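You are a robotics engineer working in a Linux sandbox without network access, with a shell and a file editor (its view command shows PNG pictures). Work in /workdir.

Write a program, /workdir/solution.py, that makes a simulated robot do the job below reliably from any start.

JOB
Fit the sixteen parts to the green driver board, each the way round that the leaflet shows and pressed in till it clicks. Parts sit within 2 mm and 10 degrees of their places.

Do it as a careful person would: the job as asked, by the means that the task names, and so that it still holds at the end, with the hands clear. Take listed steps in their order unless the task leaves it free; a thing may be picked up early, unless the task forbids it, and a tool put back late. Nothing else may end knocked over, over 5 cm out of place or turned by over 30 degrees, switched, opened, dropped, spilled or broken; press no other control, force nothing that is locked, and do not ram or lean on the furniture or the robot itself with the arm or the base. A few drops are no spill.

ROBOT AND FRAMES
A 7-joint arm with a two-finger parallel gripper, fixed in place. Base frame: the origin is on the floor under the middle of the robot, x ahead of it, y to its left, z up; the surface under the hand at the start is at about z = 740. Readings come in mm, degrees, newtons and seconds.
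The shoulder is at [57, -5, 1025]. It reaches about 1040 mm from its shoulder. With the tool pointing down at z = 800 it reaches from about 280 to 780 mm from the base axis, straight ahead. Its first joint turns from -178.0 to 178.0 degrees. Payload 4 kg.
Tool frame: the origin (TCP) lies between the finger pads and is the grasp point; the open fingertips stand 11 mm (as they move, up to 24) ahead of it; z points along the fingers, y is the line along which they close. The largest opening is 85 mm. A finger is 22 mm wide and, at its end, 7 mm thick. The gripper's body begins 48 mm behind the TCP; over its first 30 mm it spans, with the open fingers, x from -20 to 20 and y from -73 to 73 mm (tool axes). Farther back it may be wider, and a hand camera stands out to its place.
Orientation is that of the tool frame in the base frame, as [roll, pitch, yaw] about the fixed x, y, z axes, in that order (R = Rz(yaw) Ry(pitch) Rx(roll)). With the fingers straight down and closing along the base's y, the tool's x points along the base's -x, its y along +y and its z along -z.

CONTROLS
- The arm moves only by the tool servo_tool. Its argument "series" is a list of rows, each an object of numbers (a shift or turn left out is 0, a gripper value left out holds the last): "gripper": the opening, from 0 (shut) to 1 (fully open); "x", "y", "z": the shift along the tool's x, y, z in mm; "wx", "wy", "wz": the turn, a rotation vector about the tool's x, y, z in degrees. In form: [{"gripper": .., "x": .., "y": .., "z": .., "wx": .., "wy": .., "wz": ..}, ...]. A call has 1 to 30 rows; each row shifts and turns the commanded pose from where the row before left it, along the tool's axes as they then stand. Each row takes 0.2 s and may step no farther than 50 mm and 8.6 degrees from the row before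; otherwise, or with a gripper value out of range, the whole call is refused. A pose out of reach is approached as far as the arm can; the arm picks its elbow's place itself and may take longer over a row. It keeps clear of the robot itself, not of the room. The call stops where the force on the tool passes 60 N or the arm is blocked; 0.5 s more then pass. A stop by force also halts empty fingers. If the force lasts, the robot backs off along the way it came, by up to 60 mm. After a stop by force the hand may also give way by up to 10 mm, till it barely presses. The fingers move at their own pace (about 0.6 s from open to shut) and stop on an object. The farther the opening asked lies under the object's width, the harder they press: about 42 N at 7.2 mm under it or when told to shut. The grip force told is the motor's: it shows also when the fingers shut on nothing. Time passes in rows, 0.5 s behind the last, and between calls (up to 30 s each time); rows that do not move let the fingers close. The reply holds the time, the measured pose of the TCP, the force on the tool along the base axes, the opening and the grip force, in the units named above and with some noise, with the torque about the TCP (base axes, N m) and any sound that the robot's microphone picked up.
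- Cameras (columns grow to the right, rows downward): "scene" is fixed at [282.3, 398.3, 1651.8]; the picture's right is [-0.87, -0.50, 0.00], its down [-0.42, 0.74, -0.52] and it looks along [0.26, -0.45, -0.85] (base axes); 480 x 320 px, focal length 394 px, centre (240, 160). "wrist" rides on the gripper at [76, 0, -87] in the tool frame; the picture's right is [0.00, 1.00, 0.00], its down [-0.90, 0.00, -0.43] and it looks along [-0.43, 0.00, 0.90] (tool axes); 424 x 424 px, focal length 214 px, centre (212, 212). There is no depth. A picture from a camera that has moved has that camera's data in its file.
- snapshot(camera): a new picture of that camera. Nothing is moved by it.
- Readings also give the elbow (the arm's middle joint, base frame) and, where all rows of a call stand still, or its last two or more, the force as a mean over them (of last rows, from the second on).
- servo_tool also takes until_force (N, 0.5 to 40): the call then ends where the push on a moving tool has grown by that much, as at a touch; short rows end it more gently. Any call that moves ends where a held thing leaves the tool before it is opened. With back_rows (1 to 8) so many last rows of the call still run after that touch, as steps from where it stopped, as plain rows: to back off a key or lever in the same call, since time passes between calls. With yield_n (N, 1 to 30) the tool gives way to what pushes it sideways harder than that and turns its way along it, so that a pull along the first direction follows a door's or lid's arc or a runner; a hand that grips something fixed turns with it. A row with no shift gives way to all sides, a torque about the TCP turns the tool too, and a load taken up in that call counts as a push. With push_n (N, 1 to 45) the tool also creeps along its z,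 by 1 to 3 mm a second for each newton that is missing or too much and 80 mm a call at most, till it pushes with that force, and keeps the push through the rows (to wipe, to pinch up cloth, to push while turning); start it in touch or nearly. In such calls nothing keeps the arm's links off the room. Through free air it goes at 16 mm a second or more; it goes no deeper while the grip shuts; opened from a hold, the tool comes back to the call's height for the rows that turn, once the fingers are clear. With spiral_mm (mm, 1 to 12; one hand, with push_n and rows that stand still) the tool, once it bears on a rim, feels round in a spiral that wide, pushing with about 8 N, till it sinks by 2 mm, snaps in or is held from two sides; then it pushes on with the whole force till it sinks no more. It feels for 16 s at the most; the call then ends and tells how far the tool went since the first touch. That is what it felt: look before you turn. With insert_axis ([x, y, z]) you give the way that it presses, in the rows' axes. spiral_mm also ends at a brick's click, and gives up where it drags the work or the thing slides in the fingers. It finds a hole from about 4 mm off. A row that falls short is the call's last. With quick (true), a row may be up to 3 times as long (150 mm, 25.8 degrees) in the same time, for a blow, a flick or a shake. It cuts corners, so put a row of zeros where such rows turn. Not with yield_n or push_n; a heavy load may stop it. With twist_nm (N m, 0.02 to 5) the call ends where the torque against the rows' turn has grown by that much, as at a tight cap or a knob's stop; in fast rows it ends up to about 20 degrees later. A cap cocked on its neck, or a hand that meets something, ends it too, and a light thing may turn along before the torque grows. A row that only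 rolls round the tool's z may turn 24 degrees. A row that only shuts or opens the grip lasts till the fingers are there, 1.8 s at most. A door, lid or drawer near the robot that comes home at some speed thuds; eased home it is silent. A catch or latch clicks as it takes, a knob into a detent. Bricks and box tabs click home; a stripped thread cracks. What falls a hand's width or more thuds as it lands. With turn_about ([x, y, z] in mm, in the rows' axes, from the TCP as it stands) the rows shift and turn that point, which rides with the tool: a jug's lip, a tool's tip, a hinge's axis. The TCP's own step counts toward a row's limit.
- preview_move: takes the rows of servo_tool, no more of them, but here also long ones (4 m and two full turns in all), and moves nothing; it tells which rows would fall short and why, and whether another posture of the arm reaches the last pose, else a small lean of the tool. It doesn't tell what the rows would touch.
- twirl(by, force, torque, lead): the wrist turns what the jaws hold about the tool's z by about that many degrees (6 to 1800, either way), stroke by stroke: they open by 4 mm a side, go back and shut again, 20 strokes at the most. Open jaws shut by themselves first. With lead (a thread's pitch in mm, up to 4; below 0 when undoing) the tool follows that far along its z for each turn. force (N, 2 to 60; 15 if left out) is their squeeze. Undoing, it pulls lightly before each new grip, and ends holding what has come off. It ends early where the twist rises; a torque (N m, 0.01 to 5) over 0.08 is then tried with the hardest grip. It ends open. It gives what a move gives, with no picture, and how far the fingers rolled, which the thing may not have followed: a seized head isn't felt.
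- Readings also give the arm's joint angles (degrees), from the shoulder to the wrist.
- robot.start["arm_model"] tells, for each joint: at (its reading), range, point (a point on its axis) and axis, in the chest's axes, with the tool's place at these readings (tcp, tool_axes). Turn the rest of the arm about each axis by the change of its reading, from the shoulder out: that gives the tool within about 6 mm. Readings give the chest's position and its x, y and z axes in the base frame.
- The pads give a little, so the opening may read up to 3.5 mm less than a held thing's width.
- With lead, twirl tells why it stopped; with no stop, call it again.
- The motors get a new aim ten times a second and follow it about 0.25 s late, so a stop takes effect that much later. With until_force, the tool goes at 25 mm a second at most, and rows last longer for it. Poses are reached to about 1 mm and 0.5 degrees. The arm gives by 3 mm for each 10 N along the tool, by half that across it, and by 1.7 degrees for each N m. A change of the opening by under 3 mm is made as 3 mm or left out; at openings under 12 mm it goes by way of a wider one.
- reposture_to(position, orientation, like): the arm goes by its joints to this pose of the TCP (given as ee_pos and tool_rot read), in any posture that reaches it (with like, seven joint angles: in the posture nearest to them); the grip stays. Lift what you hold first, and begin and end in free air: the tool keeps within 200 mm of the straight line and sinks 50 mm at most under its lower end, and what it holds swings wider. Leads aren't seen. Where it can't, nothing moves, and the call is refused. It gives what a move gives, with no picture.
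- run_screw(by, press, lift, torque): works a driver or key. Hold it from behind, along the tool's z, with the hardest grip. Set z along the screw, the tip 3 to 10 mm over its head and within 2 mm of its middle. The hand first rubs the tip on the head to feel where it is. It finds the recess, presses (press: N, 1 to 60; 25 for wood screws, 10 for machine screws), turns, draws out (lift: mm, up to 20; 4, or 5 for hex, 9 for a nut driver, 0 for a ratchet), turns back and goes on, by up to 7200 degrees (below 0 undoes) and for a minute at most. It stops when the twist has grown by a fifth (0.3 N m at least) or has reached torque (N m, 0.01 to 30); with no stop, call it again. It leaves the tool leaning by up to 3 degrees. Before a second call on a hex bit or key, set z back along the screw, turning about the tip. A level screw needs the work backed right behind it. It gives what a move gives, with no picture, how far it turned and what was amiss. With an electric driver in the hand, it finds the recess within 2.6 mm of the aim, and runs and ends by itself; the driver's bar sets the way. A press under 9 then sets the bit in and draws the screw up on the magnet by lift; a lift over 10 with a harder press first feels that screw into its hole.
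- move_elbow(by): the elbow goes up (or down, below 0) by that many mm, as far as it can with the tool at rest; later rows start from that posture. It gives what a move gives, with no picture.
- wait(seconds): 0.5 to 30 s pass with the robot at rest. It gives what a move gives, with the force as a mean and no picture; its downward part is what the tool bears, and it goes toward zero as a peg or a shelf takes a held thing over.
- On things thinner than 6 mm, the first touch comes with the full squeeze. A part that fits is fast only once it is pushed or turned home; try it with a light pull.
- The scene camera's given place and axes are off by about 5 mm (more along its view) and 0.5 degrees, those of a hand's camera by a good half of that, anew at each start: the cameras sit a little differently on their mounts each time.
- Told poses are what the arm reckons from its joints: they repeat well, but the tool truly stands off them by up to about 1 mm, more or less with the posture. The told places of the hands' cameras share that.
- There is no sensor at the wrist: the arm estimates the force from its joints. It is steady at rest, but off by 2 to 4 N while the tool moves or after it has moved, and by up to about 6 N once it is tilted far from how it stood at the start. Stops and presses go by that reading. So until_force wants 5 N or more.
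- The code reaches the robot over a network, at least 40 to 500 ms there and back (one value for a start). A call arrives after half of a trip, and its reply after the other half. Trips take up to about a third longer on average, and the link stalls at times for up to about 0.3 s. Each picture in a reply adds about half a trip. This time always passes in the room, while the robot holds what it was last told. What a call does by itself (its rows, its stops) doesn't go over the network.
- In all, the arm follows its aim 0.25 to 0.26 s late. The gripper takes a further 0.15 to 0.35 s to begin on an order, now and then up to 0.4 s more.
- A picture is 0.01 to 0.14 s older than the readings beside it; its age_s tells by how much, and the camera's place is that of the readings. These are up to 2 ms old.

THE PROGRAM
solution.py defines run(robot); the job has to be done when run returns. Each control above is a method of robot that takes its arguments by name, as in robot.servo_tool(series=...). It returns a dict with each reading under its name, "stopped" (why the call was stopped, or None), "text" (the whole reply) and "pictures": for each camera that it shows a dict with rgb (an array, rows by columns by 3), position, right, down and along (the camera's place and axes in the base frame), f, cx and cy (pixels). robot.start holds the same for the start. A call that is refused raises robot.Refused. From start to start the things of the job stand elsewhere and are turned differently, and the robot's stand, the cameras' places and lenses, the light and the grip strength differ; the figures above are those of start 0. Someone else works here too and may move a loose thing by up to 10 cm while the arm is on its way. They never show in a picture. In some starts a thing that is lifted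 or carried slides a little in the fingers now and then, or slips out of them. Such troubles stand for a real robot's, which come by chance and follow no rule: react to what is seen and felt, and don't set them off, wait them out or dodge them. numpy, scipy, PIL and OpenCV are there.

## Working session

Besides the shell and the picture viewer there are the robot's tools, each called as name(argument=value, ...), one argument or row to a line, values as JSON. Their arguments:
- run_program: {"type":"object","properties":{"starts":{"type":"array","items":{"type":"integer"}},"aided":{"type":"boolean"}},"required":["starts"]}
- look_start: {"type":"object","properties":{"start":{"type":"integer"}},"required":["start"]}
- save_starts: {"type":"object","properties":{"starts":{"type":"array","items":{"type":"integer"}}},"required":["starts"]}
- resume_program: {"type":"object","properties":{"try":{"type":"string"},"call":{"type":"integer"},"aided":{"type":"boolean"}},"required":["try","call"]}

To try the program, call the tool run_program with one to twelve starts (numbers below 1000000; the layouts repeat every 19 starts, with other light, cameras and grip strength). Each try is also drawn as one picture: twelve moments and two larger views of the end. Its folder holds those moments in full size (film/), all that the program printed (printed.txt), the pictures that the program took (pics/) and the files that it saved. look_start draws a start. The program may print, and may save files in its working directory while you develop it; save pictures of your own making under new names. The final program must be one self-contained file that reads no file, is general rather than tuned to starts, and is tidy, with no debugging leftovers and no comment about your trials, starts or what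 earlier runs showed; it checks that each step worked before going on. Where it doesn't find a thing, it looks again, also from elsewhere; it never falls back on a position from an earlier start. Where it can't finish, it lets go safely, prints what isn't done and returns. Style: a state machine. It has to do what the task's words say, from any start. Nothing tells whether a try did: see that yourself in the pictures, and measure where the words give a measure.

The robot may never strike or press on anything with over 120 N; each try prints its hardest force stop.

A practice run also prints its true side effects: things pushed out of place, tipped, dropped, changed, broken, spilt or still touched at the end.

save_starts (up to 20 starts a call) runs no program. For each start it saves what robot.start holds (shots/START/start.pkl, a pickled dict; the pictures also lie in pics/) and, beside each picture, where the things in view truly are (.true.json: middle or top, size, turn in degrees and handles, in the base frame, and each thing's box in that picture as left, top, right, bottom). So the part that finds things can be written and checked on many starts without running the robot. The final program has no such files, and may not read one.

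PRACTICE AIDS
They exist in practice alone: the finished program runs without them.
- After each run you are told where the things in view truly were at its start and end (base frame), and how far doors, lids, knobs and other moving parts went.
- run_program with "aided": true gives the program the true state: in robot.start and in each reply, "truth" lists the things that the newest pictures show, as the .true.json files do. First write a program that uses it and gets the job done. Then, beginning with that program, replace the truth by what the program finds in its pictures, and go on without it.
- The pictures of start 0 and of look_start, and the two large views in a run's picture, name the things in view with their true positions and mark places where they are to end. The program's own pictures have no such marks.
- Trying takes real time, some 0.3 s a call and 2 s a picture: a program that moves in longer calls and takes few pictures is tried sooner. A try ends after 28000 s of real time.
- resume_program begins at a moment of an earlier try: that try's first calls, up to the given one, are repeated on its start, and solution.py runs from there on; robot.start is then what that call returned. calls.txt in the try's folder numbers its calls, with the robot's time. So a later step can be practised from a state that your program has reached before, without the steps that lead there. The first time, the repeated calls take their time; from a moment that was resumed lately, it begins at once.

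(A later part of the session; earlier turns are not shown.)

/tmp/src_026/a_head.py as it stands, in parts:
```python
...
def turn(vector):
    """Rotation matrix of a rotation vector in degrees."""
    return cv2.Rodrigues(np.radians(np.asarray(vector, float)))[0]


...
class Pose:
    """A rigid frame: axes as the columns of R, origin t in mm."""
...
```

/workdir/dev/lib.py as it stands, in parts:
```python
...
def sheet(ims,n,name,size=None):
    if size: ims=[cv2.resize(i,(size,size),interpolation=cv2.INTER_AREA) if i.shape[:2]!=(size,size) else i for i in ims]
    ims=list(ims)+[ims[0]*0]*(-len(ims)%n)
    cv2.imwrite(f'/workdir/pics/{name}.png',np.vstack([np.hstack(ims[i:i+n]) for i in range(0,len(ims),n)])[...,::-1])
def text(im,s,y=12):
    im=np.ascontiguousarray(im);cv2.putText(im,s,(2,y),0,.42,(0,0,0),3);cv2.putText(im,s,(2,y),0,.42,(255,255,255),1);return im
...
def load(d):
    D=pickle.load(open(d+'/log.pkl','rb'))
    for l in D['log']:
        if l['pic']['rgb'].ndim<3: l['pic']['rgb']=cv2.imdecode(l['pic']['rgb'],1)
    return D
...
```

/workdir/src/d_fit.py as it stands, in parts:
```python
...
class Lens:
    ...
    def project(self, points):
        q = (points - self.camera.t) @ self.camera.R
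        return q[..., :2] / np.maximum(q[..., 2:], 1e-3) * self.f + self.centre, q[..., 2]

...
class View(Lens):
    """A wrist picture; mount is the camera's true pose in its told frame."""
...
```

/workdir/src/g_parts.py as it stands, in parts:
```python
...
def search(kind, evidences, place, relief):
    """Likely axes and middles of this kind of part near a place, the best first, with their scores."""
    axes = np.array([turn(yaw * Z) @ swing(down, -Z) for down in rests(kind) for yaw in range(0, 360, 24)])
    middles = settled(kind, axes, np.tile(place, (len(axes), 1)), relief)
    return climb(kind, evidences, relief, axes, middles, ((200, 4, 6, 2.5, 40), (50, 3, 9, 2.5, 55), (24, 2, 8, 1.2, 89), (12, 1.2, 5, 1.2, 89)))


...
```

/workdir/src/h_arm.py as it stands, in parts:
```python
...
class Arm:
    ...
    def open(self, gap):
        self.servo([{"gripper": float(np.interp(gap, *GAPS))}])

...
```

View /workdir/pics/end027.png

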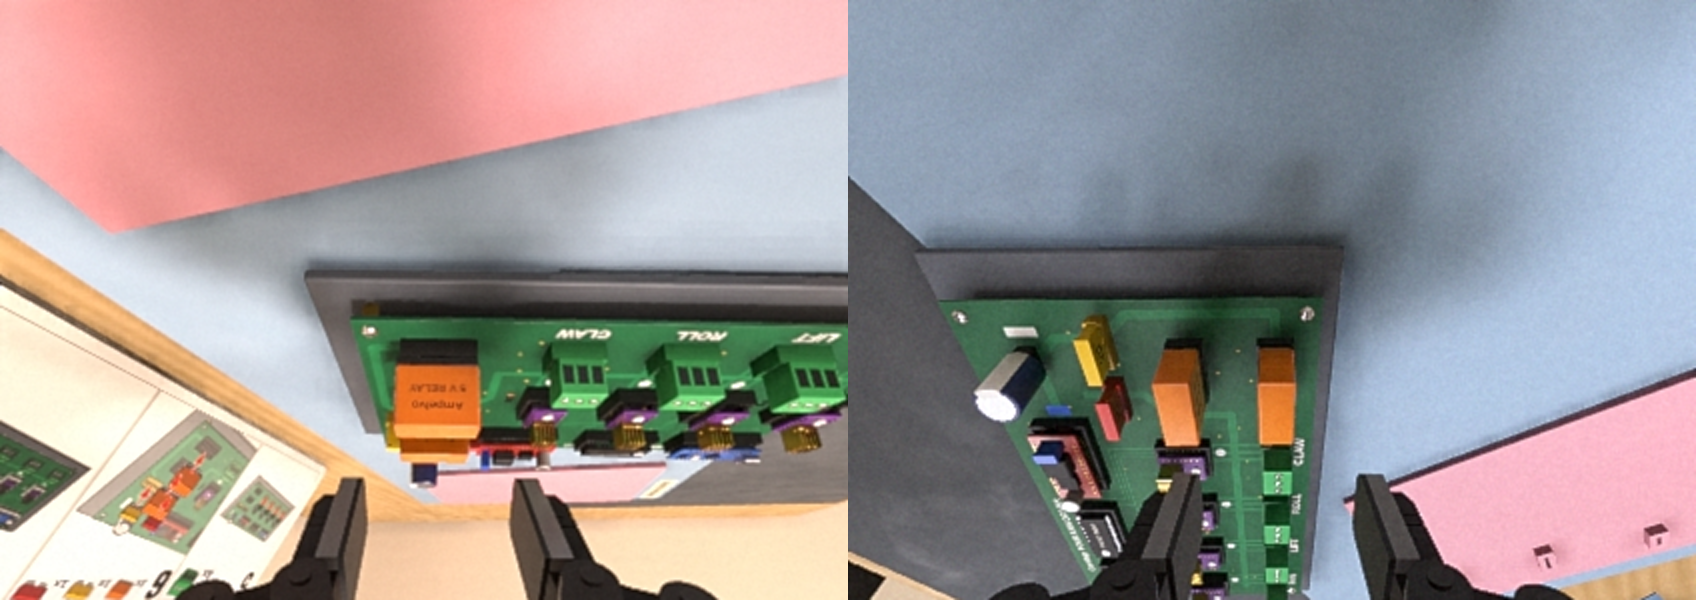

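```bash
cd /workdir && cat dev/lib.py | head -70; cat > dev/r1.py <<'EOF'
exec(open('dev/lib.py').read())
import glob,re,json
# crops of seated relays/fuses seen from either long side, for known true turns
cases={1:((588,147),100),9:((622,143),-14),0:((518,-128),59),2:((506,-25),117)}
ims=[]
for s,(c,yaw) in cases.items():
    B=Pose(turn(yaw*Z),(*c,773));B=B@Pose(t=(-1,0,0))
    fs=sorted(glob.glob(f'runs/027_start{s}/pics/*_wrist.json'),key=lambda f:int(re.search(r'/(\d+)_wrist',f)[1]))
    for name,p,last in(('relay14',(81,-18,14),28),('red',(67,14,7),50)):
      for side in(1,-1):
        best=[]
        for f in fs[-last:]:
            j=json.load(open(f));j['rgb']=cv2.imread(f[:-4]+'png')[...,::-1]
            v=View(j,85);P=B@p;uv,d=v.project(P);r=B.R.T@(v.camera.t-P)
            if (uv>25).all() and uv[0]<399 and uv[1]<300: best.append((side*r[1]/np.linalg.norm(r)**2,f,uv,j['rgb']))
        if best:
            b=max(best,key=lambda x:x[0]);u,w=b[2].astype(int);im=np.pad(b[3],((50,50),(50,50),(0,0)))[w:w+100,u:u+100]
            ims.append(text(cv2.resize(im,None,fx=3,fy=3,interpolation=cv2.INTER_CUBIC),f'{s} {name} {side} {b[1][-14:-11]}'))
sheet(ims,4,'r1')
EOF
python3 dev/r1.py
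```

```text
import glob,os,pickle,json,sys,time
os.environ.setdefault('OPENBLAS_NUM_THREADS','1')
for _f in sorted(glob.glob('/workdir/src/*.py')): exec(compile(open(_f).read(),_f,'exec'))
def overlay(view,shape,pose,half=36,scale=4,col=(255,255,0),rot=False):
    uv,_=view.project(pose@shape.middle);l,t=(uv-half).astype(int)
    pad=cv2.copyMakeBorder(view.rgb,200,200,200,200,0);l=int(np.clip(l,-190,540));t=int(np.clip(t,-190,540))
    im=cv2.resize((255*(pad[t+200:t+200+2*half,l+200:l+200+2*half]/255.)**.8).astype('u1'),None,fx=scale,fy=scale,interpolation=cv2.INTER_CUBIC)
    class V:pass
    v=Lens(view.camera,view.f*scale,(1,1));v.centre=(view.centre-(l,t))*scale
    lab,_=shape.draw(v,pose,(0,0,im.shape[1],im.shape[0]))
    rnd=np.array([s.form=='round' for s in shape.solids]+[False])[lab//FACES]&(lab%FACES>1);lab=np.where(rnd,lab//FACES*FACES+2,lab)
    pins=np.array([bool(s.pins) for s in shape.solids]+[False])[lab//FACES];lab=np.where(pins,lab//FACES*FACES,lab)
    e=(lab!=np.roll(lab,1,0))|(lab!=np.roll(lab,1,1));im[e]=(im[e]*.5+np.array(col)*.5).astype('u1')
    return im[::-1,::-1] if rot else im
def sheet(ims,n,name,size=None):
    if size: ims=[cv2.resize(i,(size,size),interpolation=cv2.INTER_AREA) if i.shape[:2]!=(size,size) else i for i in ims]
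    ims=list(ims)+[ims[0]*0]*(-len(ims)%n)
    cv2.imwrite(f'/workdir/pics/{name}.png',np.vstack([np.hstack(ims[i:i+n]) for i in range(0,len(ims),n)])[...,::-1])
def text(im,s,y=12):
    im=np.ascontiguousarray(im);cv2.putText(im,s,(2,y),0,.42,(0,0,0),3);cv2.putText(im,s,(2,y),0,.42,(255,255,255),1);return im
np.set_printoptions(precision=2,suppress=True,linewidth=170)
def load(d):
    D=pickle.load(open(d+'/log.pkl','rb'))
    for l in D['log']:
        if l['pic']['rgb'].ndim<3: l['pic']['rgb']=cv2.imdecode(l['pic']['rgb'],1)
    return D
def mosaic(views,z,x0=380,x1=1000,y0=-560,y1=700,s=1.2):
    yy,xx=np.meshgrid(np.arange(y1,y0,-1/s),np.arange(x1,x0,-1/s));W=np.dstack([xx,yy,xx*0+z]);best=xx*0;out=np.zeros((*xx.shape,3),'u1')
    for v in views:
        uv,d=v.project(W);u,w=(uv-.5).astype('f4').transpose(2,0,1)
        ok=cv2.remap((~grow(np.isfinite(v.fingers),6)).astype('u1'),u,w,0)>0;sc=ok/np.linalg.norm(W-v.camera.t,axis=-1)
        m=sc>best;out[m]=cv2.remap(v.rgb,u,w,cv2.INTER_CUBIC)[m];best=np.maximum(best,sc)
    return out
DATA={int(d.split('start')[1]):d for d in glob.glob('/workdir/runs/00[789]_start*')}
KIND={'controller module':'controller','pulse timer chip':'chip','power module':'power module','capacitor':'capacitor','motor driver':'driver','terminal plug':'plug','relay':'relay','red fuse':'red fuse','yellow fuse':'yellow fuse'}
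def pmap(f,xs):
    import multiprocessing as mp
    with mp.get_context('fork').Pool(2) as p: return p.map(f,xs,1)
def pk(p): return (p.R,p.t)
def outline(view,bodies,scale=2,im=None,col=(255,255,0)):
    if im is None: im=cv2.resize((255*(view.rgb/255.)**.8).astype('u1'),None,fx=scale,fy=scale,interpolation=cv2.INTER_CUBIC)
    v=Lens(view.camera,view.f*scale,im.shape[1::-1]);v.centre=view.centre*scale
    for sh,p in bodies:
        w=sh.window(v,p,2)
        if w is None: continue
        m=(sh.draw(v,p,w)[0]>=0).astype('u1');e=m>cv2.erode(m,np.ones((3,3),'u1'));c=im[w[1]:w[3],w[0]:w[2]];c[e]=(c[e]*.4+np.array(col)*.6).astype('u1')
    return im
def calib(s,_c={}):
    if not _c:_c.update(pickle.load(open('/workdir/dev/cal2.pkl','rb')))
    return [Pose(*p) for p in _c[s]]
def world(s):
    D=load(DATA[s]);b,m=calib(s);vs=[View(l['pic'],l['gap'],m) for l in D['log'] if l['tag']=='survey'];T=find_tray(vs);G=Ground(vs,T,find_leaflet(vs,T))
    socks=[(k.shape,b@k.mouth) for k in SOCKETS];rel=G.relief.with_bodies([(BOARD_SHAPE,b)]+socks);close={}
    for l in D['log']:
        if isinstance(l['tag'],tuple): close.setdefault(l['tag'],[]).append(View(l['pic'],l['gap'],m))
    return D,b,vs,G,socks,rel,close
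def instances(kind):
    M={}
    for o in pickle.load(open('/workdir/dev/inst.pkl','rb')):
        if o['k']==kind:
            m=M.setdefault(o['s'],calib(o['s'])[1]);yield o,[View({**p,'rgb':cv2.imdecode(p['rgb'],1)},g,m) for p,g in o['views']],Pose(*o['pose'])
class Run:
    "a traced run: views by call number, estimates, truth"
    def __init__(s,d):
        s.d='/workdir/runs/'+d;s.EV,s.S=pickle.load(open(s.d+'/ev.pkl','rb'));s.V={e[1]:e for e in s.EV if e[0]=='view'};s.mounts={}
        s.F=dict(zip([int(l.split()[0]) for l in open(s.d+'/calls.txt') if l.strip().endswith('snapshot')],sorted(glob.glob(s.d+'/pics/*_wrist.png'),key=lambda f:int(f.split('/')[-1].split('_')[0]))[1:]))
    def view(s,n):
        j=json.load(open(s.F[n][:-3]+'json'));j=j.get('camera',j);j['rgb']=cv2.imread(s.F[n])[...,::-1].copy()
        e=s.V[n];m=s.mounts.setdefault(e[3][1].tobytes(),Pose(*e[3]));v=View(j,e[2],m);v.n=n;return v
    def get(s,tag,n): return [e for e in s.EV if e[0]==tag and (e[1]==n or isinstance(e[1],list) and e[1][-1]==n)]
```

View /workdir/pics/r1.png

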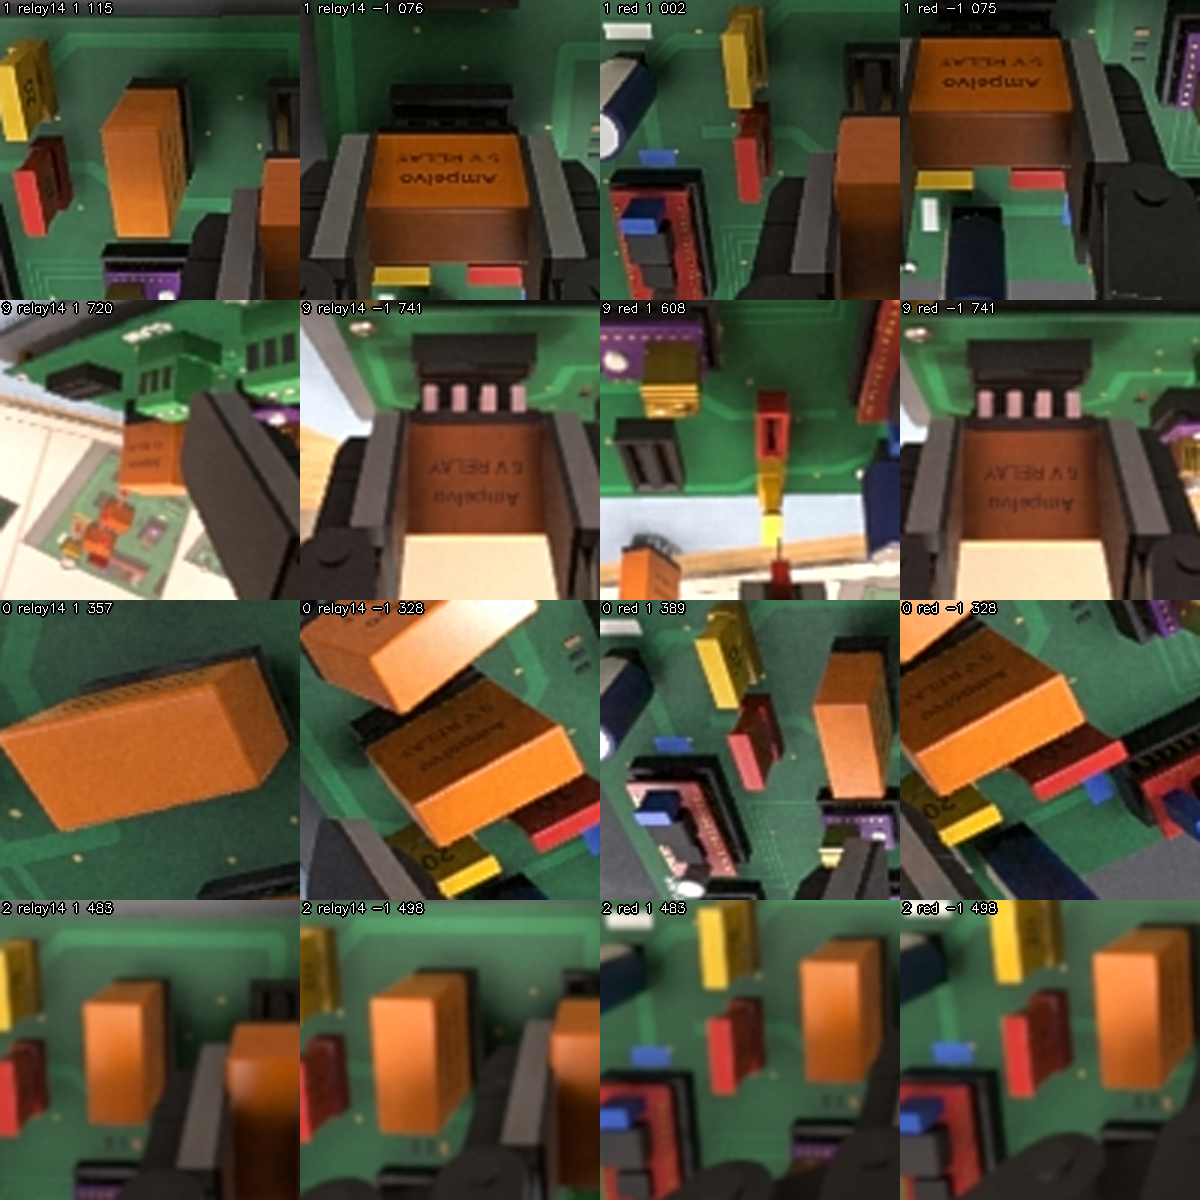

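run_program(
  starts=[17,5,3,12,15,14],
  aided=true,
)

```text
start 17: the program ran to its end; ended at 1658 s after 1041 calls; force stops 0; side effects: none; picture: runs/028_start17/film.png
truly, at the start (base frame, mm): driver board middle [566.0, 36.0, 759.0], turned 0.0 degrees; controller module middle [820.0, 218.0, 756.0], turned 11.0 degrees; pulse timer chip middle [820.0, 374.0, 760.0], turned -149.0 degrees; power module middle [741.0, 224.0, 759.0], turned 110.0 degrees; capacitor middle [573.0, -230.0, 757.0], turned 94.0 degrees; motor driver middle [798.0, 114.0, 759.0], turned 18.0 degrees; terminal plug middle [644.0, 235.0, 759.0], turned 110.0 degrees; motor driver middle [583.0, 223.0, 759.0], turned 169.0 degrees; terminal plug middle [594.0, 417.0, 765.0], turned 15.0 degrees; motor driver middle [632.0, 390.0, 765.0], turned 15.0 degrees; terminal plug middle [664.0, 395.0, 765.0], turned -22.0 degrees; motor driver middle [528.0, 379.0, 750.0], turned 62.0 degrees; terminal plug middle [599.0, 337.0, 765.0], turned -98.0 degrees; relay middle [822.0, -25.0, 765.0], turned -102.0 degrees; red fuse middle [664.0, -199.0, 757.0], turned -59.0 degrees; relay middle [644.0, 157.0, 765.0], turned -97.0 degrees
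truly, at the end (base frame, mm): driver board middle [568.0, 36.0, 759.0], turned 0.0 degrees; controller module middle [485.0, 80.0, 770.0], turned 0.0 degrees; pulse timer chip middle [542.0, 80.0, 769.0], turned 0.0 degrees; power module middle [600.0, 80.0, 775.0], turned 0.0 degrees; capacitor middle [652.0, 81.0, 781.0], turned -2.0 degrees; motor driver middle [518.0, 26.0, 774.0], turned 0.0 degrees; terminal plug middle [478.0, -19.0, 773.0], turned 0.0 degrees; motor driver middle [478.0, 26.0, 774.0], turned 0.0 degrees; terminal plug middle [598.0, -19.0, 775.0], turned 0.0 degrees; motor driver middle [598.0, 26.0, 776.0], turned -1.0 degrees; terminal plug middle [558.0, -19.0, 775.0], turned 0.0 degrees; motor driver middle [558.0, 26.0, 775.0], turned -1.0 degrees; terminal plug middle [518.0, -19.0, 774.0], turned 0.0 degrees; relay middle [648.0, -19.0, 782.0], turned -180.0 degrees; red fuse middle [634.0, 49.0, 775.0], turned 0.0 degrees; relay middle [648.0, 17.0, 782.0], turned 180.0 degrees
All sixteen parts are fitted.
MB 388 fitted 16 calls 1041 pics 274 real 1797 cpu 99 sim 1658 fails {13: 4}

start 5: the program ran to its end; ended at 1667 s after 1015 calls; force stops 0; side effects: none; picture: runs/028_start5/film.png
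truly, at the start (base frame, mm): driver board middle [494.0, -11.0, 758.0], turned -159.0 degrees; controller module middle [666.0, 207.0, 762.0], turned 2.0 degrees; pulse timer chip middle [762.0, 300.0, 760.0], turned -41.0 degrees; power module middle [764.0, -93.0, 759.0], turned 44.0 degrees; capacitor middle [773.0, -214.0, 760.0], turned 81.0 degrees; motor driver middle [650.0, 165.0, 759.0], turned 76.0 degrees; terminal plug middle [589.0, 180.0, 765.0], turned 51.0 degrees; motor driver middle [639.0, 399.0, 747.0], turned -34.0 degrees; terminal plug middle [589.0, 211.0, 765.0], turned 92.0 degrees; motor driver middle [524.0, 197.0, 759.0], turned 143.0 degrees; terminal plug middle [474.0, 190.0, 750.0], turned -67.0 degrees; motor driver middle [566.0, 332.0, 765.0], turned -140.0 degrees; terminal plug middle [530.0, 295.0, 759.0], turned 89.0 degrees; relay middle [694.0, -85.0, 765.0], turned 147.0 degrees; red fuse middle [617.0, -230.0, 757.0], turned -157.0 degrees; relay middle [651.0, -303.0, 771.0], turned -80.0 degrees
truly, at the end (base frame, mm): driver board middle [497.0, -11.0, 758.0], turned -159.0 degrees; controller module middle [590.0, -21.0, 776.0], turned -159.0 degrees; pulse timer chip middle [537.0, -42.0, 771.0], turned -159.0 degrees; power module middle [483.0, -63.0, 774.0], turned -158.0 degrees; capacitor middle [435.0, -84.0, 776.0], turned -161.0 degrees; motor driver middle [539.0, 17.0, 777.0], turned -158.0 degrees; terminal plug middle [523.0, 59.0, 775.0], turned -158.0 degrees; motor driver middle [465.0, -13.0, 773.0], turned -159.0 degrees; terminal plug middle [486.0, 44.0, 773.0], turned -158.0 degrees; motor driver middle [576.0, 31.0, 780.0], turned -159.0 degrees; terminal plug middle [561.0, 73.0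, 777.0], turned -159.0 degrees; motor driver middle [502.0, 2.0, 775.0], turned -159.0 degrees; terminal plug middle [449.0, 29.0, 772.0], turned -159.0 degrees; relay middle [416.0, -23.0, 776.0], turned -158.0 degrees; red fuse middle [441.0, -48.0, 770.0], turned 21.0 degrees; relay middle [403.0, 10.0, 775.0], turned -159.0 degrees
All sixteen parts are fitted.
MB 381 fitted 16 calls 1015 pics 293 real 1801 cpu 105 sim 1667 fails {12: 1}

start 3: the program ran to its end; ended at 1828 s after 1238 calls; force stops 0; side effects: none; picture: runs/028_start3/film.png
truly, at the start (base frame, mm): driver board middle [642.0, 37.0, 761.0], turned 178.0 degrees; controller module middle [767.0, 169.0, 756.0], turned -102.0 degrees; pulse timer chip middle [851.0, 312.0, 745.0], turned 81.0 degrees; power module middle [769.0, -152.0, 764.0], turned -71.0 degrees; capacitor middle [623.0, -94.0, 763.0], turned -178.0 degrees; motor driver middle [693.0, 166.0, 759.0], turned 30.0 degrees; terminal plug middle [531.0, 160.0, 759.0], turned 72.0 degrees; motor driver middle [634.0, 413.0, 759.0], turned 157.0 degrees; terminal plug middle [516.0, 283.0, 759.0], turned 43.0 degrees; motor driver middle [494.0, 325.0, 750.0], turned -169.0 degrees; terminal plug middle [611.0, 355.0, 765.0], turned -173.0 degrees; motor driver middle [572.0, 332.0, 765.0], turned -165.0 degrees; terminal plug middle [574.0, 408.0, 757.0], turned 68.0 degrees; relay middle [721.0, -102.0, 771.0], turned 49.0 degrees; red fuse middle [685.0, -277.0, 751.0], turned -172.0 degrees; relay middle [751.0, -327.0, 746.0], turned -87.0 degrees
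truly, at the end (base frame, mm): driver board middle [644.0, 38.0, 761.0], turned 178.0 degrees; controller module middle [726.0, -9.0, 774.0], turned 178.0 degrees; pulse timer chip middle [669.0, -7.0, 772.0], turned 178.0 degrees; power module middle [611.0, -5.0, 777.0], turned 178.0 degrees; capacitor middle [559.0, -6.0, 782.0], turned -177.0 degrees; motor driver middle [734.0, 44.0, 777.0], turned 177.0 degrees; terminal plug middle [736.0, 92.0, 780.0], turned 178.0 degrees; motor driver middle [614.0, 49.0, 777.0], turned 178.0 degrees; terminal plug middle [656.0, 92.0, 776.0], turned 178.0 degrees; motor driver middle [654.0, 47.0, 777.0], turned 177.0 degrees; terminal plug middle [616.0, 93.0, 776.0], turned 178.0 degrees; motor driver middle [694.0, 46.0, 777.0], turned 178.0 degrees; terminal plug middle [696.0, 91.0, 777.0], turned 178.0 degrees; relay middle [565.0, 58.0, 783.0], turned 178.0 degrees; red fuse middle [578.0, 26.0, 776.0], turned -2.0 degrees; relay middle [566.0, 94.0, 783.0], turned -2.0 degrees
All sixteen parts are fitted.
MB 383 fitted 16 calls 1238 pics 304 real 1994 cpu 126 sim 1828 fails {8: 1, 9: 1, 13: 1}

start 12: the program ran to its end; ended at 2922 s after 1921 calls; force stops 0; side effects: none; picture: runs/028_start12/film.png
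truly, at the start (base frame, mm): driver board middle [523.0, -54.0, 761.0], turned 68.0 degrees; controller module middle [779.0, 160.0, 759.0], turned 47.0 degrees; pulse timer chip middle [813.0, 307.0, 751.0], turned -170.0 degrees; power module middle [766.0, -127.0, 759.0], turned -150.0 degrees; capacitor middle [541.0, -332.0, 757.0], turned -113.0 degrees; motor driver middle [747.0, 3.0, 759.0], turned -174.0 degrees; terminal plug middle [798.0, 258.0, 759.0], turned 101.0 degrees; motor driver middle [719.0, 208.0, 765.0], turned 108.0 degrees; terminal plug middle [619.0, 222.0, 765.0], turned -28.0 degrees; motor driver middle [584.0, 264.0, 765.0], turned 43.0 degrees; terminal plug middle [480.0, 166.0, 750.0], turned 9.0 degrees; motor driver middle [512.0, 276.0, 759.0], turned -49.0 degrees; terminal plug middle [587.0, 155.0, 765.0], turned 18.0 degrees; relay middle [710.0, -169.0, 765.0], turned 61.0 degrees; red fuse middle [538.0, -262.0, 751.0], turned -11.0 degrees; relay middle [603.0, -244.0, 771.0], turned 65.0 degrees
truly, at the end (base frame, mm): driver board middle [524.0, -54.0, 761.0], turned 68.0 degrees; controller module middle [453.0, -115.0, 774.0], turned 69.0 degrees; pulse timer chip middle [473.0, -64.0, 779.0], turned 68.0 degrees; power module middle [495.0, -8.0, 778.0], turned 68.0 degrees; capacitor middle [512.0, 41.0, 782.0], turned 64.0 degrees; motor driver middle [500.0, -142.0, 777.0], turned 67.0 degrees; terminal plug middle [587.0, -46.0, 777.0], turned 69.0 degrees; motor driver middle [515.0, -104.0, 777.0], turned 68.0 degrees; terminal plug middle [572.0, -84.0, 776.0], turned 68.0 degrees; motor driver middle [530.0, -67.0, 777.0], turned 68.0 degrees; terminal plug middle [557.0, -121.0, 777.0], turned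 69.0 degrees; motor driver middle [544.0, -30.0, 777.0], turned 70.0 degrees; terminal plug middle [542.0, -158.0, 776.0], turned 69.0 degrees; relay middle [570.0, 14.0, 783.0], turned 68.0 degrees; red fuse middle [508.0, 23.0, 768.0], turned -116.0 degrees; relay middle [604.0, 1.0, 783.0], turned 69.0 degrees
Not fitted: chip, red fuse.
MB 404 fitted 14 calls 1921 pics 636 real 2797 cpu 282 sim 2921 fails {1: 1, 12: 1, 13: 23}

start 15: the program ran to its end; ended at 1803 s after 1131 calls; force stops 0; side effects: none; picture: runs/028_start15/film.png
truly, at the start (base frame, mm): driver board middle [585.0, -22.0, 759.0], turned -178.0 degrees; controller module middle [737.0, 121.0, 761.0], turned 157.0 degrees; pulse timer chip middle [831.0, 294.0, 757.0], turned -170.0 degrees; power module middle [779.0, -9.0, 759.0], turned -4.0 degrees; capacitor middle [707.0, -265.0, 763.0], turned 40.0 degrees; motor driver middle [761.0, 60.0, 759.0], turned -139.0 degrees; terminal plug middle [710.0, 273.0, 765.0], turned -157.0 degrees; motor driver middle [912.0, 222.0, 747.0], turned -97.0 degrees; terminal plug middle [631.0, 343.0, 750.0], turned -90.0 degrees; motor driver middle [673.0, 316.0, 759.0], turned -174.0 degrees; terminal plug middle [678.0, 166.0, 765.0], turned 16.0 degrees; motor driver middle [614.0, 280.0, 765.0], turned 110.0 degrees; terminal plug middle [539.0, 214.0, 750.0], turned 80.0 degrees; relay middle [792.0, -126.0, 765.0], turned 63.0 degrees; red fuse middle [690.0, -355.0, 757.0], turned 169.0 degrees; relay middle [617.0, -134.0, 765.0], turned -39.0 degrees
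truly, at the end (base frame, mm): driver board middle [587.0, -22.0, 759.0], turned -178.0 degrees; controller module middle [672.0, -63.0, 774.0], turned -178.0 degrees; pulse timer chip middle [615.0, -65.0, 771.0], turned -178.0 degrees; power module middle [557.0, -67.0, 775.0], turned -178.0 degrees; capacitor middle [504.0, -71.0, 779.0], turned -175.0 degrees; motor driver middle [676.0, -9.0, 777.0], turned -178.0 degrees; terminal plug middle [595.0, 33.0, 775.0], turned -178.0 degrees; motor driver middle [596.0, -12.0, 776.0], turned -178.0 degrees; terminal plug middle [555.0, 32.0, 774.0], turned -178.0 degrees; motor driver middle [636.0, -10.0, 776.0], turned -178.0 degrees; terminal plug middle [675.0, 36.0, 776.0], turned -178.0 degrees; motor driver middle [556.0, -13.0, 775.0], turned -178.0 degrees; terminal plug middle [635.0, 34.0, 776.0], turned -178.0 degrees; relay middle [504.0, 29.0, 781.0], turned -177.0 degrees; red fuse middle [522.0, -39.0, 773.0], turned 2.0 degrees; relay middle [506.0, -7.0, 780.0], turned 2.0 degrees
All sixteen parts are fitted.
MB 390 fitted 16 calls 1131 pics 267 real 1859 cpu 130 sim 1803 fails {3: 1, 6: 1, 12: 1}

start 14: the program ran to its end; ended at 2163 s after 1179 calls; force stops 0; side effects: none; picture: runs/028_start14/film.png
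truly, at the start (base frame, mm): driver board middle [579.0, 99.0, 759.0], turned -169.0 degrees; controller module middle [781.0, 151.0, 756.0], turned -169.0 degrees; pulse timer chip middle [814.0, 430.0, 760.0], turned -47.0 degrees; power module middle [770.0, 29.0, 759.0], turned 4.0 degrees; capacitor middle [787.0, -199.0, 763.0], turned 75.0 degrees; motor driver middle [690.0, 258.0, 756.0], turned -116.0 degrees; terminal plug middle [660.0, 283.0, 765.0], turned -167.0 degrees; motor driver middle [728.0, 494.0, 747.0], turned -109.0 degrees; terminal plug middle [573.0, 420.0, 759.0], turned -128.0 degrees; motor driver middle [540.0, 301.0, 750.0], turned 171.0 degrees; terminal plug middle [657.0, 316.0, 765.0], turned 97.0 degrees; motor driver middle [594.0, 292.0, 765.0], turned -122.0 degrees; terminal plug middle [612.0, 338.0, 765.0], turned -15.0 degrees; relay middle [824.0, 102.0, 765.0], turned 84.0 degrees; red fuse middle [707.0, -166.0, 757.0], turned -89.0 degrees; relay middle [666.0, -52.0, 771.0], turned 105.0 degrees
truly, at the end (base frame, mm): driver board middle [584.0, 99.0, 759.0], turned -168.0 degrees; controller module middle [675.0, 73.0, 774.0], turned -168.0 degrees; pulse timer chip middle [619.0, 61.0, 771.0], turned -168.0 degrees; power module middle [562.0, 49.0, 775.0], turned -168.0 degrees; capacitor middle [511.0, 36.0, 779.0], turned -165.0 degrees; motor driver middle [631.0, 119.0, 776.0], turned -169.0 degrees; terminal plug middle [661.0, 171.0, 776.0], turned -168.0 degrees; motor driver middle [553.0, 102.0, 775.0], turned -168.0 degrees; terminal plug middle [544.0, 146.0, 774.0], turned -168.0 degrees; motor driver middle [592.0, 111.0, 776.0], turned -168.0 degrees; terminal plug middle [622.0, 163.0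, 776.0], turned -168.0 degrees; motor driver middle [670.0, 127.0, 777.0], turned -168.0 degrees; terminal plug middle [583.0, 155.0, 775.0], turned -168.0 degrees; relay middle [494.0, 136.0, 780.0], turned -168.0 degrees; red fuse middle [522.0, 71.0, 773.0], turned -168.0 degrees; relay middle [502.0, 100.0, 780.0], turned 12.0 degrees
All sixteen parts are fitted.
MB 375 fitted 16 calls 1179 pics 309 real 2170 cpu 102 sim 2163 fails {13: 1}
```

```bash
cd /workdir; tail -3 /tmp/mon.log; sed -n 8,9p /tmp/mon.log; cat > dev/seg.sh <<'EOF'
#!/bin/bash
# seg.sh run_start from to  (call numbers)
awk -v a=$2 -v b=$3 '/^#/{n=substr($1,2)+0} n>=a&&n<=b' /workdir/runs/$1/x.txt | sed 's/  */ /g; s/\[ /[/g; s/ \]/]/g' | cut -c1-${4:-150}
EOF
chmod +x dev/seg.sh; grep -n "INSPECT" runs/028_start3/x.txt | cut -c1-60 | tr '\n' ' ' | sed 's/INSPECT//g' | cut -c1-1500
```

```text
6:#52 t59  ('controller', 0) 40:#102 t149  ('chip', 1) 55:#138 t205  ('chip', 1) 70:#176 t267  ('chip', 1) 103:#226 t350  ('capacitor', 2) 162:#311 t473  ('power module', 3) 195:#365 t543  ('driver', 4) 229:#414 t612  ('driver', 5) 263:#459 t676  ('driver', 6) 292:#502 t746  ('driver', 7) 330:#555 t820  ('plug', 8) 361:#607 t883  ('plug', 8) 364:#614 t888  ('plug', 8) 379:#650 t948  ('plug', 8) 392:#680 t987  ('plug', 8) 431:#727 t1044  ('plug', 9) 435:#733 t1047  ('plug', 9) 445:#766 t1106  ('plug', 9) 471:#810 t1180  ('plug', 10) 511:#868 t1266  ('plug', 11) 538:#906 t1330  ('yellow fuse', 12) 550:#935 t1381  ('yellow fuse', 12) 562:#964 t1422  ('yellow fuse', 12) 592:#1014 t1513  ('red fuse', 13) 611:#1057 t1559  ('red fuse', 13) 639:#1101 t1621  ('relay', 14) 678:#1152 t1696  ('relay', 15) 692:#1183 t1744  ('relay', 15) tail: cannot open '/tmp/mon.log' for reading: No such file or directory
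sed: can't read /tmp/mon.log: No such file or directory
```

```bash
cd /workdir && dev/seg.sh 028_start3 555 732
```

```text
#555 t820 CHOOSE 
#555 t820 INSPECT ('plug', 8)
 study plug 2 [531.1 159.8 759.3] tilt0 sup714 mis0.11 lead0.26 so1.00
 study plug 3 [531.1 159.8 759.1] tilt0 sup721 mis0.11 lead0.29 so1.00
#565 t829 PICK 
 grasp 1.7 w15.6 s5.0 tilt+0
 #568 seen [0. -0.3 -0.] sup685 mis0.15
#574 t841 WEIGH 
 #576 hand [-0.1 -0.1 -0.8] [0.1 0.1 -0.3] gap 16.0
#576 t841 CARRY 
 #579 hand [-0.1 0. -0.9] [-0.1 0.3 0.3] gap 16.0
 local [0.1 -0.4 -0.3] [0. 0. -0.] n9 mis0.11
 offset [0.6 -0.6 30.4] [0.3 -0.2 -0.7]
#579 t846 ALIGN 
 #581 hand [-0. 0.1 -0.7] [-0.1 0.1 0.3] gap 16.0
 local [0.1 -0.4 -0.1] [0. -0. -0.] n9 mis0.14
 offset [0.3 0. 4.5] [-0.2 -0. -0.3]
#585 t853 INSERT 
 #587 bear 5 [-0.4 0.2] depth -0.2/0.5 [-0.1 0.1 -0.3] F [-0.9 0.4 4.8] g16.0 
 #588 bear 8 [-1. 0.3] depth 1.0/1.7 [-0.1 0.2 -0.3] F [2.6 1.3 8.4] g16.0 
 #589 bear 15 [-1.1 0.3] depth 1.2/1.9 [-0.2 0.3 -0.2] F [5.4 1.7 14.9] g16.0 
 #590 bear 24 [-1.1 0.2] depth 1.4/2.1 [-0.3 0.4 -0.2] F [9.7 2.4 23.9] g16.0 
 #591 bear 31 [-0.9 0.2] depth 1.8/2.5 [-0.3 0.5 -0.2] F [12.9 2.9 30.7] g16.0 
 #592 bear 3 [-0.7 0.2] depth 1.8/2.5 [-0.1 0.2 -0.3] F [-0.5 1.3 3.3] g16.0 
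#592 t870 RELEASE 
#595 t874 VERIFY 
 local [0.4 -0.5 -0.2] [0.1 0. 0.] n9 mis0.14
 #597 seen [-0.3 0.6 1.2] [-5.3 1.1 0.9] sup282 mis0.13
 cannot [795.2 109. 836.3] -30 [29.4 57.2 42.5 74.3 120.6 -37.2 15.5] -> [778.3 61.4 832.1] -29 row 16, 17, 18, 19, 20, 21, 22, 23, 24 (row 16: joint 
 cannot [795.2 109. 836.3] -30 [29.4 57.2 42.5 74.3 120.6 -37.2 15.5] -> [778.3 61.4 832.1] -29 row 14, 15, 16, 17, 18, 19, 20, 21, 22, 23, 24 (row 14
 cannot [795.2 109. 836.3] -30 [29.4 57.2 42.5 74.3 120.6 -37.2 15.5] -> [778.3 61.4 832.1] -29 row 16, 17, 18, 19, 20, 21, 22, 23, 24 (row 16: joint 
 study plug 3 [736.7 93. 781.9] tilt148 sup95 mis0.46 lead0.07 so0.84
#607 t883 INSPECT ('plug', 8)
 study plug 2 [735.8 91.9 783.8] tilt154 sup-29 mis0.36 lead1.00 so0.96
#614 t888 CHOOSE 
#614 t888 INSPECT ('plug', 8)
 study plug 2 [574.2 408.3 757.3] tilt88 sup676 mis0.08 lead0.12 so1.00
 study plug 2 [610.6 355.2 765.4] tilt0 sup665 mis0.14 lead0.18 so1.00
 cannot [634.7 393.2 813.1] -42 [21.6 50.3 -17.6 97.2 142. 10.6 45.5] -> [586.7 464.3 816.6] -42 row 26, 27 (row 26: joint 2, 5, 7 at its end (1 is at
 study plug 3 [574.2 408.1 757.1] tilt90 sup760 mis0.10 lead0.23 so1.00
#624 t899 PICK 
 grasp 21.6 w12.6 s5.0 tilt+1
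 #631 repos [497.4 350.4 895.7] F [0.9 -1.2 -1.1] gap 22.4 
 #634 seen [0.4 -0.2 -0.1] sup645 mis0.08
#640 t932 WEIGH 
 #641 hand [-0.1 0.1 -1.2] [0.3 0.4 -0.2] gap 13.2
 staging 19.4 (array([543.2, 202. , 756.8]), 'down', array([1., -0., -0.]), '+0')
#641 t932 STAGE 
 #645 hand [-0.1 0. -1.1] [0.3 0.3 -0.3] gap 12.9
 #647 servo [548. 190.9 774.6] F [0.2 -0.7 1.8] gap 12.9 stopped in row 10: TOUCH 
#650 t948 INSPECT ('plug', 8)
 study plug 2 [546.8 193. 756.7] tilt89 sup693 mis0.14 lead0.16 so1.00
 spotted [('plug', [868, 75, 752])]
 study plug 3 [546.7 192.9 756.9] tilt89 sup724 mis0.11 lead0.16 so1.00
#660 t960 PICK 
 grasp 13.2 w12.6 s5.0 tilt+44
 #664 seen [0.1 0.7 0.] sup562 mis0.19
#670 t974 WEIGH 
 #672 hand [-0.9 0.1 0.4] [0. 0.3 0.2] gap 12.9
 staging 9.3 (array([548.8, 192.2, 749.]), 'down', array([-0., -0., -1.]), '-45')
#672 t974 STAGE 
 #675 hand [-0.5 0.1 -0.5] [0.2 -0.1 -0.1] gap 12.9
 #677 servo [543.3 209.8 775.7] F [-0.1 0.6 4.4] gap 12.9 stopped in row 11: TOUCH 
#680 t987 INSPECT ('plug', 8)
 study plug 2 [547.9 192.1 758.6] tilt0 sup672 mis0.12 lead0.22 so1.00
 study plug 3 [547.9 192.2 758.7] tilt0 sup664 mis0.16 lead0.21 so1.00
#691 t998 PICK 
 grasp 1.8 w12.6 s5.0 tilt+7
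 #694 seen [0.1 0.2 -0.] sup542 mis0.11
#700 t1009 WEIGH 
 #701 hand [0. -0. -0.9] [0.1 0.1 -0.2] gap 13.2
#701 t1009 CARRY 
 #704 hand [0. 0.2 -0.7] [0.1 0.1 -0.] gap 13.2
 local [0.2 0.3 -0.2] [-0. -0.1 0.2] n5 mis0.15
 offset [0.6 0.7 29.7] [-0.1 -0.2 -0.5]
#704 t1013 ALIGN 
 #705 servo [733.2 89.1 823.2] F [0.6 -1.4 2.5] gap 13.2 stopped in row 5: TOUCH 
 #706 hand [0. 0.1 -0.5] [0.3 0.1 -0.3] gap 13.2
 local [0. 0.5 -0.1] [-0. -0.1 0.2] n5 mis0.14
 offset [-0.5 0.9 18.1] [-0.3 -0.1 -0.2]
 #707 servo [733. 89.4 823.2] F [0.1 -0.9 2.6] gap 13.2 stopped in row 3: TOUCH 
 #708 hand [0. 0.1 -0.5] [0.3 0.1 -0.4] gap 13.2
 local [-0. 0.3 -0.1] [-0. -0.1 0.] n5 mis0.14
 offset [-0.4 0.3 18.2] [-0.3 -0.1 0.6]
 #709 servo [733.1 89.5 823.2] F [0.8 0.1 1.3] gap 13.2 stopped in row 3: TOUCH 
 #710 hand [0. 0.1 -0.7] [0.3 0.1 -0.4] gap 13.2
 local [0. 0.3 -0.2] [-0. -0.1 0.1] n5 mis0.14
 offset [-0.6 0.2 18.4] [-0.3 0.2 0.5]
 #711 servo [733.2 90. 823.1] F [0.5 -1. 2.3] gap 13.2 stopped in row 3: TOUCH 
 #712 hand [0. 0.1 -0.7] [0.2 0.1 -0.2] gap 13.2
 local [-0.1 0.3 -0.2] [-0. -0.1 0.2] n5 mis0.14
 offset [-0.6 -0. 18.3] [0.3 0. -0.3]
#716 t1024 INSERT 
 #718 bear 5 [-0.5 0.3] depth -18.4/-17.7 [0.6 0.2 -0.3] F [0.4 0.3 4.7] g12.9 
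 #719 bear 8 [-1.6 -0.1] depth -18.3/-17.7 [0.6 0.4 -0.3] F [0.1 0.4 7.6] g12.9 
 #720 bear 15 [-2.2 -0.2] depth -18.2/-17.6 [0.5 0.6 -0.3] F [2. 0.4 15.] g12.9 
 #721 bear 24 [-3.1 0.4] depth -13.7/-13.1 [0.5 0.9 -0.4] F [4.6 1.3 23.6] g12.9 snap 
 #722 bear 3 [-0.2 0.7] depth -14.2/-13.5 [0.6 0. -0.2] F [-1.4 0.8 2.] g12.9 
#722 t1038 RELEASE 
#725 t1042 VERIFY 
 local [0.7 0.6 0.2] [-0. 0. -0.3] n6 mis0.22
#727 t1044 CHOOSE 
#727 t1044 INSPECT ('plug', 9)
 study plug 2 [875. 52.9 741.5] tilt175 sup-454 mis0.66 lead1.00 so0.09
 spotted [('plug', [700, 94, 776])]
```

```bash
cd /workdir && dev/seg.sh 028_start3 733 790 130 | grep -v "hand\|local\|cannot"; echo; dev/seg.sh 028_start12 95 420 120 | grep -v "hand\|local\|cannot" | head -75
```

```text
#733 t1047 CHOOSE 
#733 t1047 INSPECT ('plug', 9)
 study plug 2 [716.5 120.2 767.5] tilt90 sup409 mis0.56 lead0.15 so0.90
 study plug 3 [720.2 120.4 762.4] tilt120 sup480 mis0.38 lead0.10 so0.99
 study plug 4 [720.2 120.5 762.5] tilt120 sup516 mis0.36 lead0.15 so0.99
 study plug 5 [720.4 120.6 763.] tilt117 sup522 mis0.39 lead0.07 so0.97
 study plug 6 [720.7 120.3 761.8] tilt113 sup456 mis0.26 lead0.03 so0.97
#754 t1090 PICK 
 grasp 21.4 w20.0 s5.0 tilt+44
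 #759 seen [0.2 0.4 -0.] sup370 mis0.10
#766 t1106 INSPECT ('plug', 9)
 study plug 2 [726.5 130.2 755.7] tilt89 sup714 mis0.09 lead0.29 so1.00
 study plug 3 [726.6 130.2 755.6] tilt89 sup701 mis0.10 lead0.28 so1.00
#777 t1130 PICK 
 grasp 13.9 w15.6 s2.5 tilt+52
 #780 seen [0.1 0.1 0.] sup602 mis0.28
#786 t1144 WEIGH 
#787 t1144 CARRY 
 offset [-0.7 -0.5 30.] [-0.5 -0.2 -0.3]

#98 t134 RELEASE 
#101 t138 VERIFY 
 #103 seen [0.4 0. -3.] [-2.5 -2.2 0.3] sup638 mis0.49
 study controller 3 [451.6 -114.9 776.] tilt3 sup472 mis0.45 lead0.47 so0.99
#110 t152 PRESS 
 #115 bear 6 height 2.8 F [-0. 1.9 7.3] g0.0 tip4.3 
 #116 bear 22 height -1.1 F [-0.2 4. 21.6] g0.0 tip4.3 snap 
 #117 bear 3 height 0.1 F [-0.3 -0.8 2.6] g0.0 tip4.3 
#119 t177 VERIFY 
#121 t179 CHOOSE 
#121 t179 INSPECT ('chip', 1)
 study chip 2 [813.7 307.5 751.8] tilt21 sup849 mis0.13 lead0.20 so0.93
 study plug 2 [806.9 264. 734.2] tilt71 sup649 mis0.49 lead0.03 so1.00
 study chip 3 [813.7 307.5 751.8] tilt21 sup790 mis0.11 lead0.17 so0.91
#133 t205 PICK 
 grasp 7.8 w16.4 s5.0 tilt+24
 #137 seen [-0.1 -0.1 0.] sup1163 mis0.18
#143 t221 WEIGH 
#145 t221 CARRY 
 offset [0.2 -0.3 30.4] [-0.4 0.6 -0.1]
#148 t227 ALIGN 
 offset [0.3 0.2 4.4] [0.2 0.2 -0.2]
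#154 t235 INSERT 
 #156 bear 5 [0.2 -0.6] depth 0.2/-0.7 [-0.1 0.2 -0.2] F [-0.1 -1.2 3.3] g16.6 tip4.3 
 #157 bear 8 [0.2 -0.6] depth 1.7/0.8 [0. 0.3 -0.3] F [-0.1 1.3 8.5] g16.6 tip4.3 
 #158 bear 15 [-0.2 -0.3] depth 2.9/2.1 [-0.2 0.5 -0.2] F [-0.1 2. 14.7] g16.6 tip4.3 
 #159 bear 24 [-0.2 -0.3] depth 3.0/2.2 [-0.2 0.7 -0.3] F [0.4 4.7 24.5] g16.6 tip4.3 
 #160 bear 3 [0.2 -0.5] depth 2.3/1.4 [0.1 0.3 -0.1] F [-0.6 0.6 2.9] g16.6 tip4.3 
#160 t251 RELEASE 
#163 t254 VERIFY 
 #165 seen [0.9 0. 6.] [-1.5 6.7 1.9] sup-31 mis0.58
 study chip 3 [469.4 -69. 782.5] tilt70 sup-157 mis0.95 lead1.00 so0.53
#172 t269 PRESS 
 #177 bear 6 height 5.9 F [1.2 -0.8 5.8] g0.0 tip4.3 
 #178 bear 3 height 6.7 F [0.2 -0.4 2.8] g0.0 tip4.3 
#180 t291 VERIFY 
 #182 seen [-0.9 -0.6 0.8] [-3.1 -15.4 -3.5] sup-196 mis0.26
 study chip 3 [476.1 -53.5 781.5] tilt85 sup-165 mis0.68 lead1.00 so0.48
#189 t307 INSPECT ('chip', 1)
 study chip 2 [472.2 -63.6 778.8] tilt24 sup93 mis0.34 lead0.67 so0.70
 study chip 3 [472.1 -63.6 778.8] tilt23 sup-4 mis0.30 lead1.00 so0.67
 spotted [('chip', [841, 208, 742])]
#201 t336 CHOOSE 
#201 t336 INSPECT ('chip', 1)
 study chip 2 [876.8 208.4 783.5] tilt113 sup164 mis0.62 lead0.15 so0.38
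 study chip 3 [865.9 208.3 791.9] tilt107 sup5 mis0.47 lead1.00 so0.48
 study chip 4 [865.5 203.5 794.] tilt68 sup-90 mis0.59 lead1.00 so0.37
#216 t357 CHOOSE 
#216 t357 SEEK ('chip', 1)
 spotted [('chip', [655, 424, 754])]
#227 t369 CHOOSE 
#227 t369 INSPECT ('chip', 1)
 study chip 2 [643.2 425.6 741.3] tilt101 sup539 mis0.04 lead0.05 so0.03
 study chip 3 [641.4 425. 743.8] tilt114 sup99 mis0.04 lead0.26 so0.02
 study chip 4 [637.2 431.1 738.5] tilt101 sup-61 mis0.12 lead1.00 so0.03
#242 t394 CHOOSE 
#242 t394 SEEK ('chip', 1)
 spotted [('chip', [552, 331, 764])]
#254 t411 CHOOSE 
#254 t411 INSPECT ('chip', 1)
 study chip 2 [531.4 306.1 742.9] tilt93 sup-53 mis9.00 lead1.00 so0.00
#260 t415 CHOOSE 
#260 t415 SEEK ('chip', 1)
#269 t427 CHOOSE 
#269 t427 SEEK ('chip', 1)
 board 14 [-0.2 0.1 -0.1] [0. 0.3 -0.] mis0.12
 spotted [('plug', [804, 258, 748])]
#324 t480 CHOOSE 
#324 t480 SEEK ('chip', 1)
 board 14 [-0. -0.2 -0.] [0. -0.2 0.] mis0.12
#376 t552 CHOOSE 
#376 t552 SEEK ('chip', 1)
 board 14 [0. 0.1 0.2] [0.1 0. -0.1] mis0.12
 spotted [('chip', [614, 318, 754])]
```

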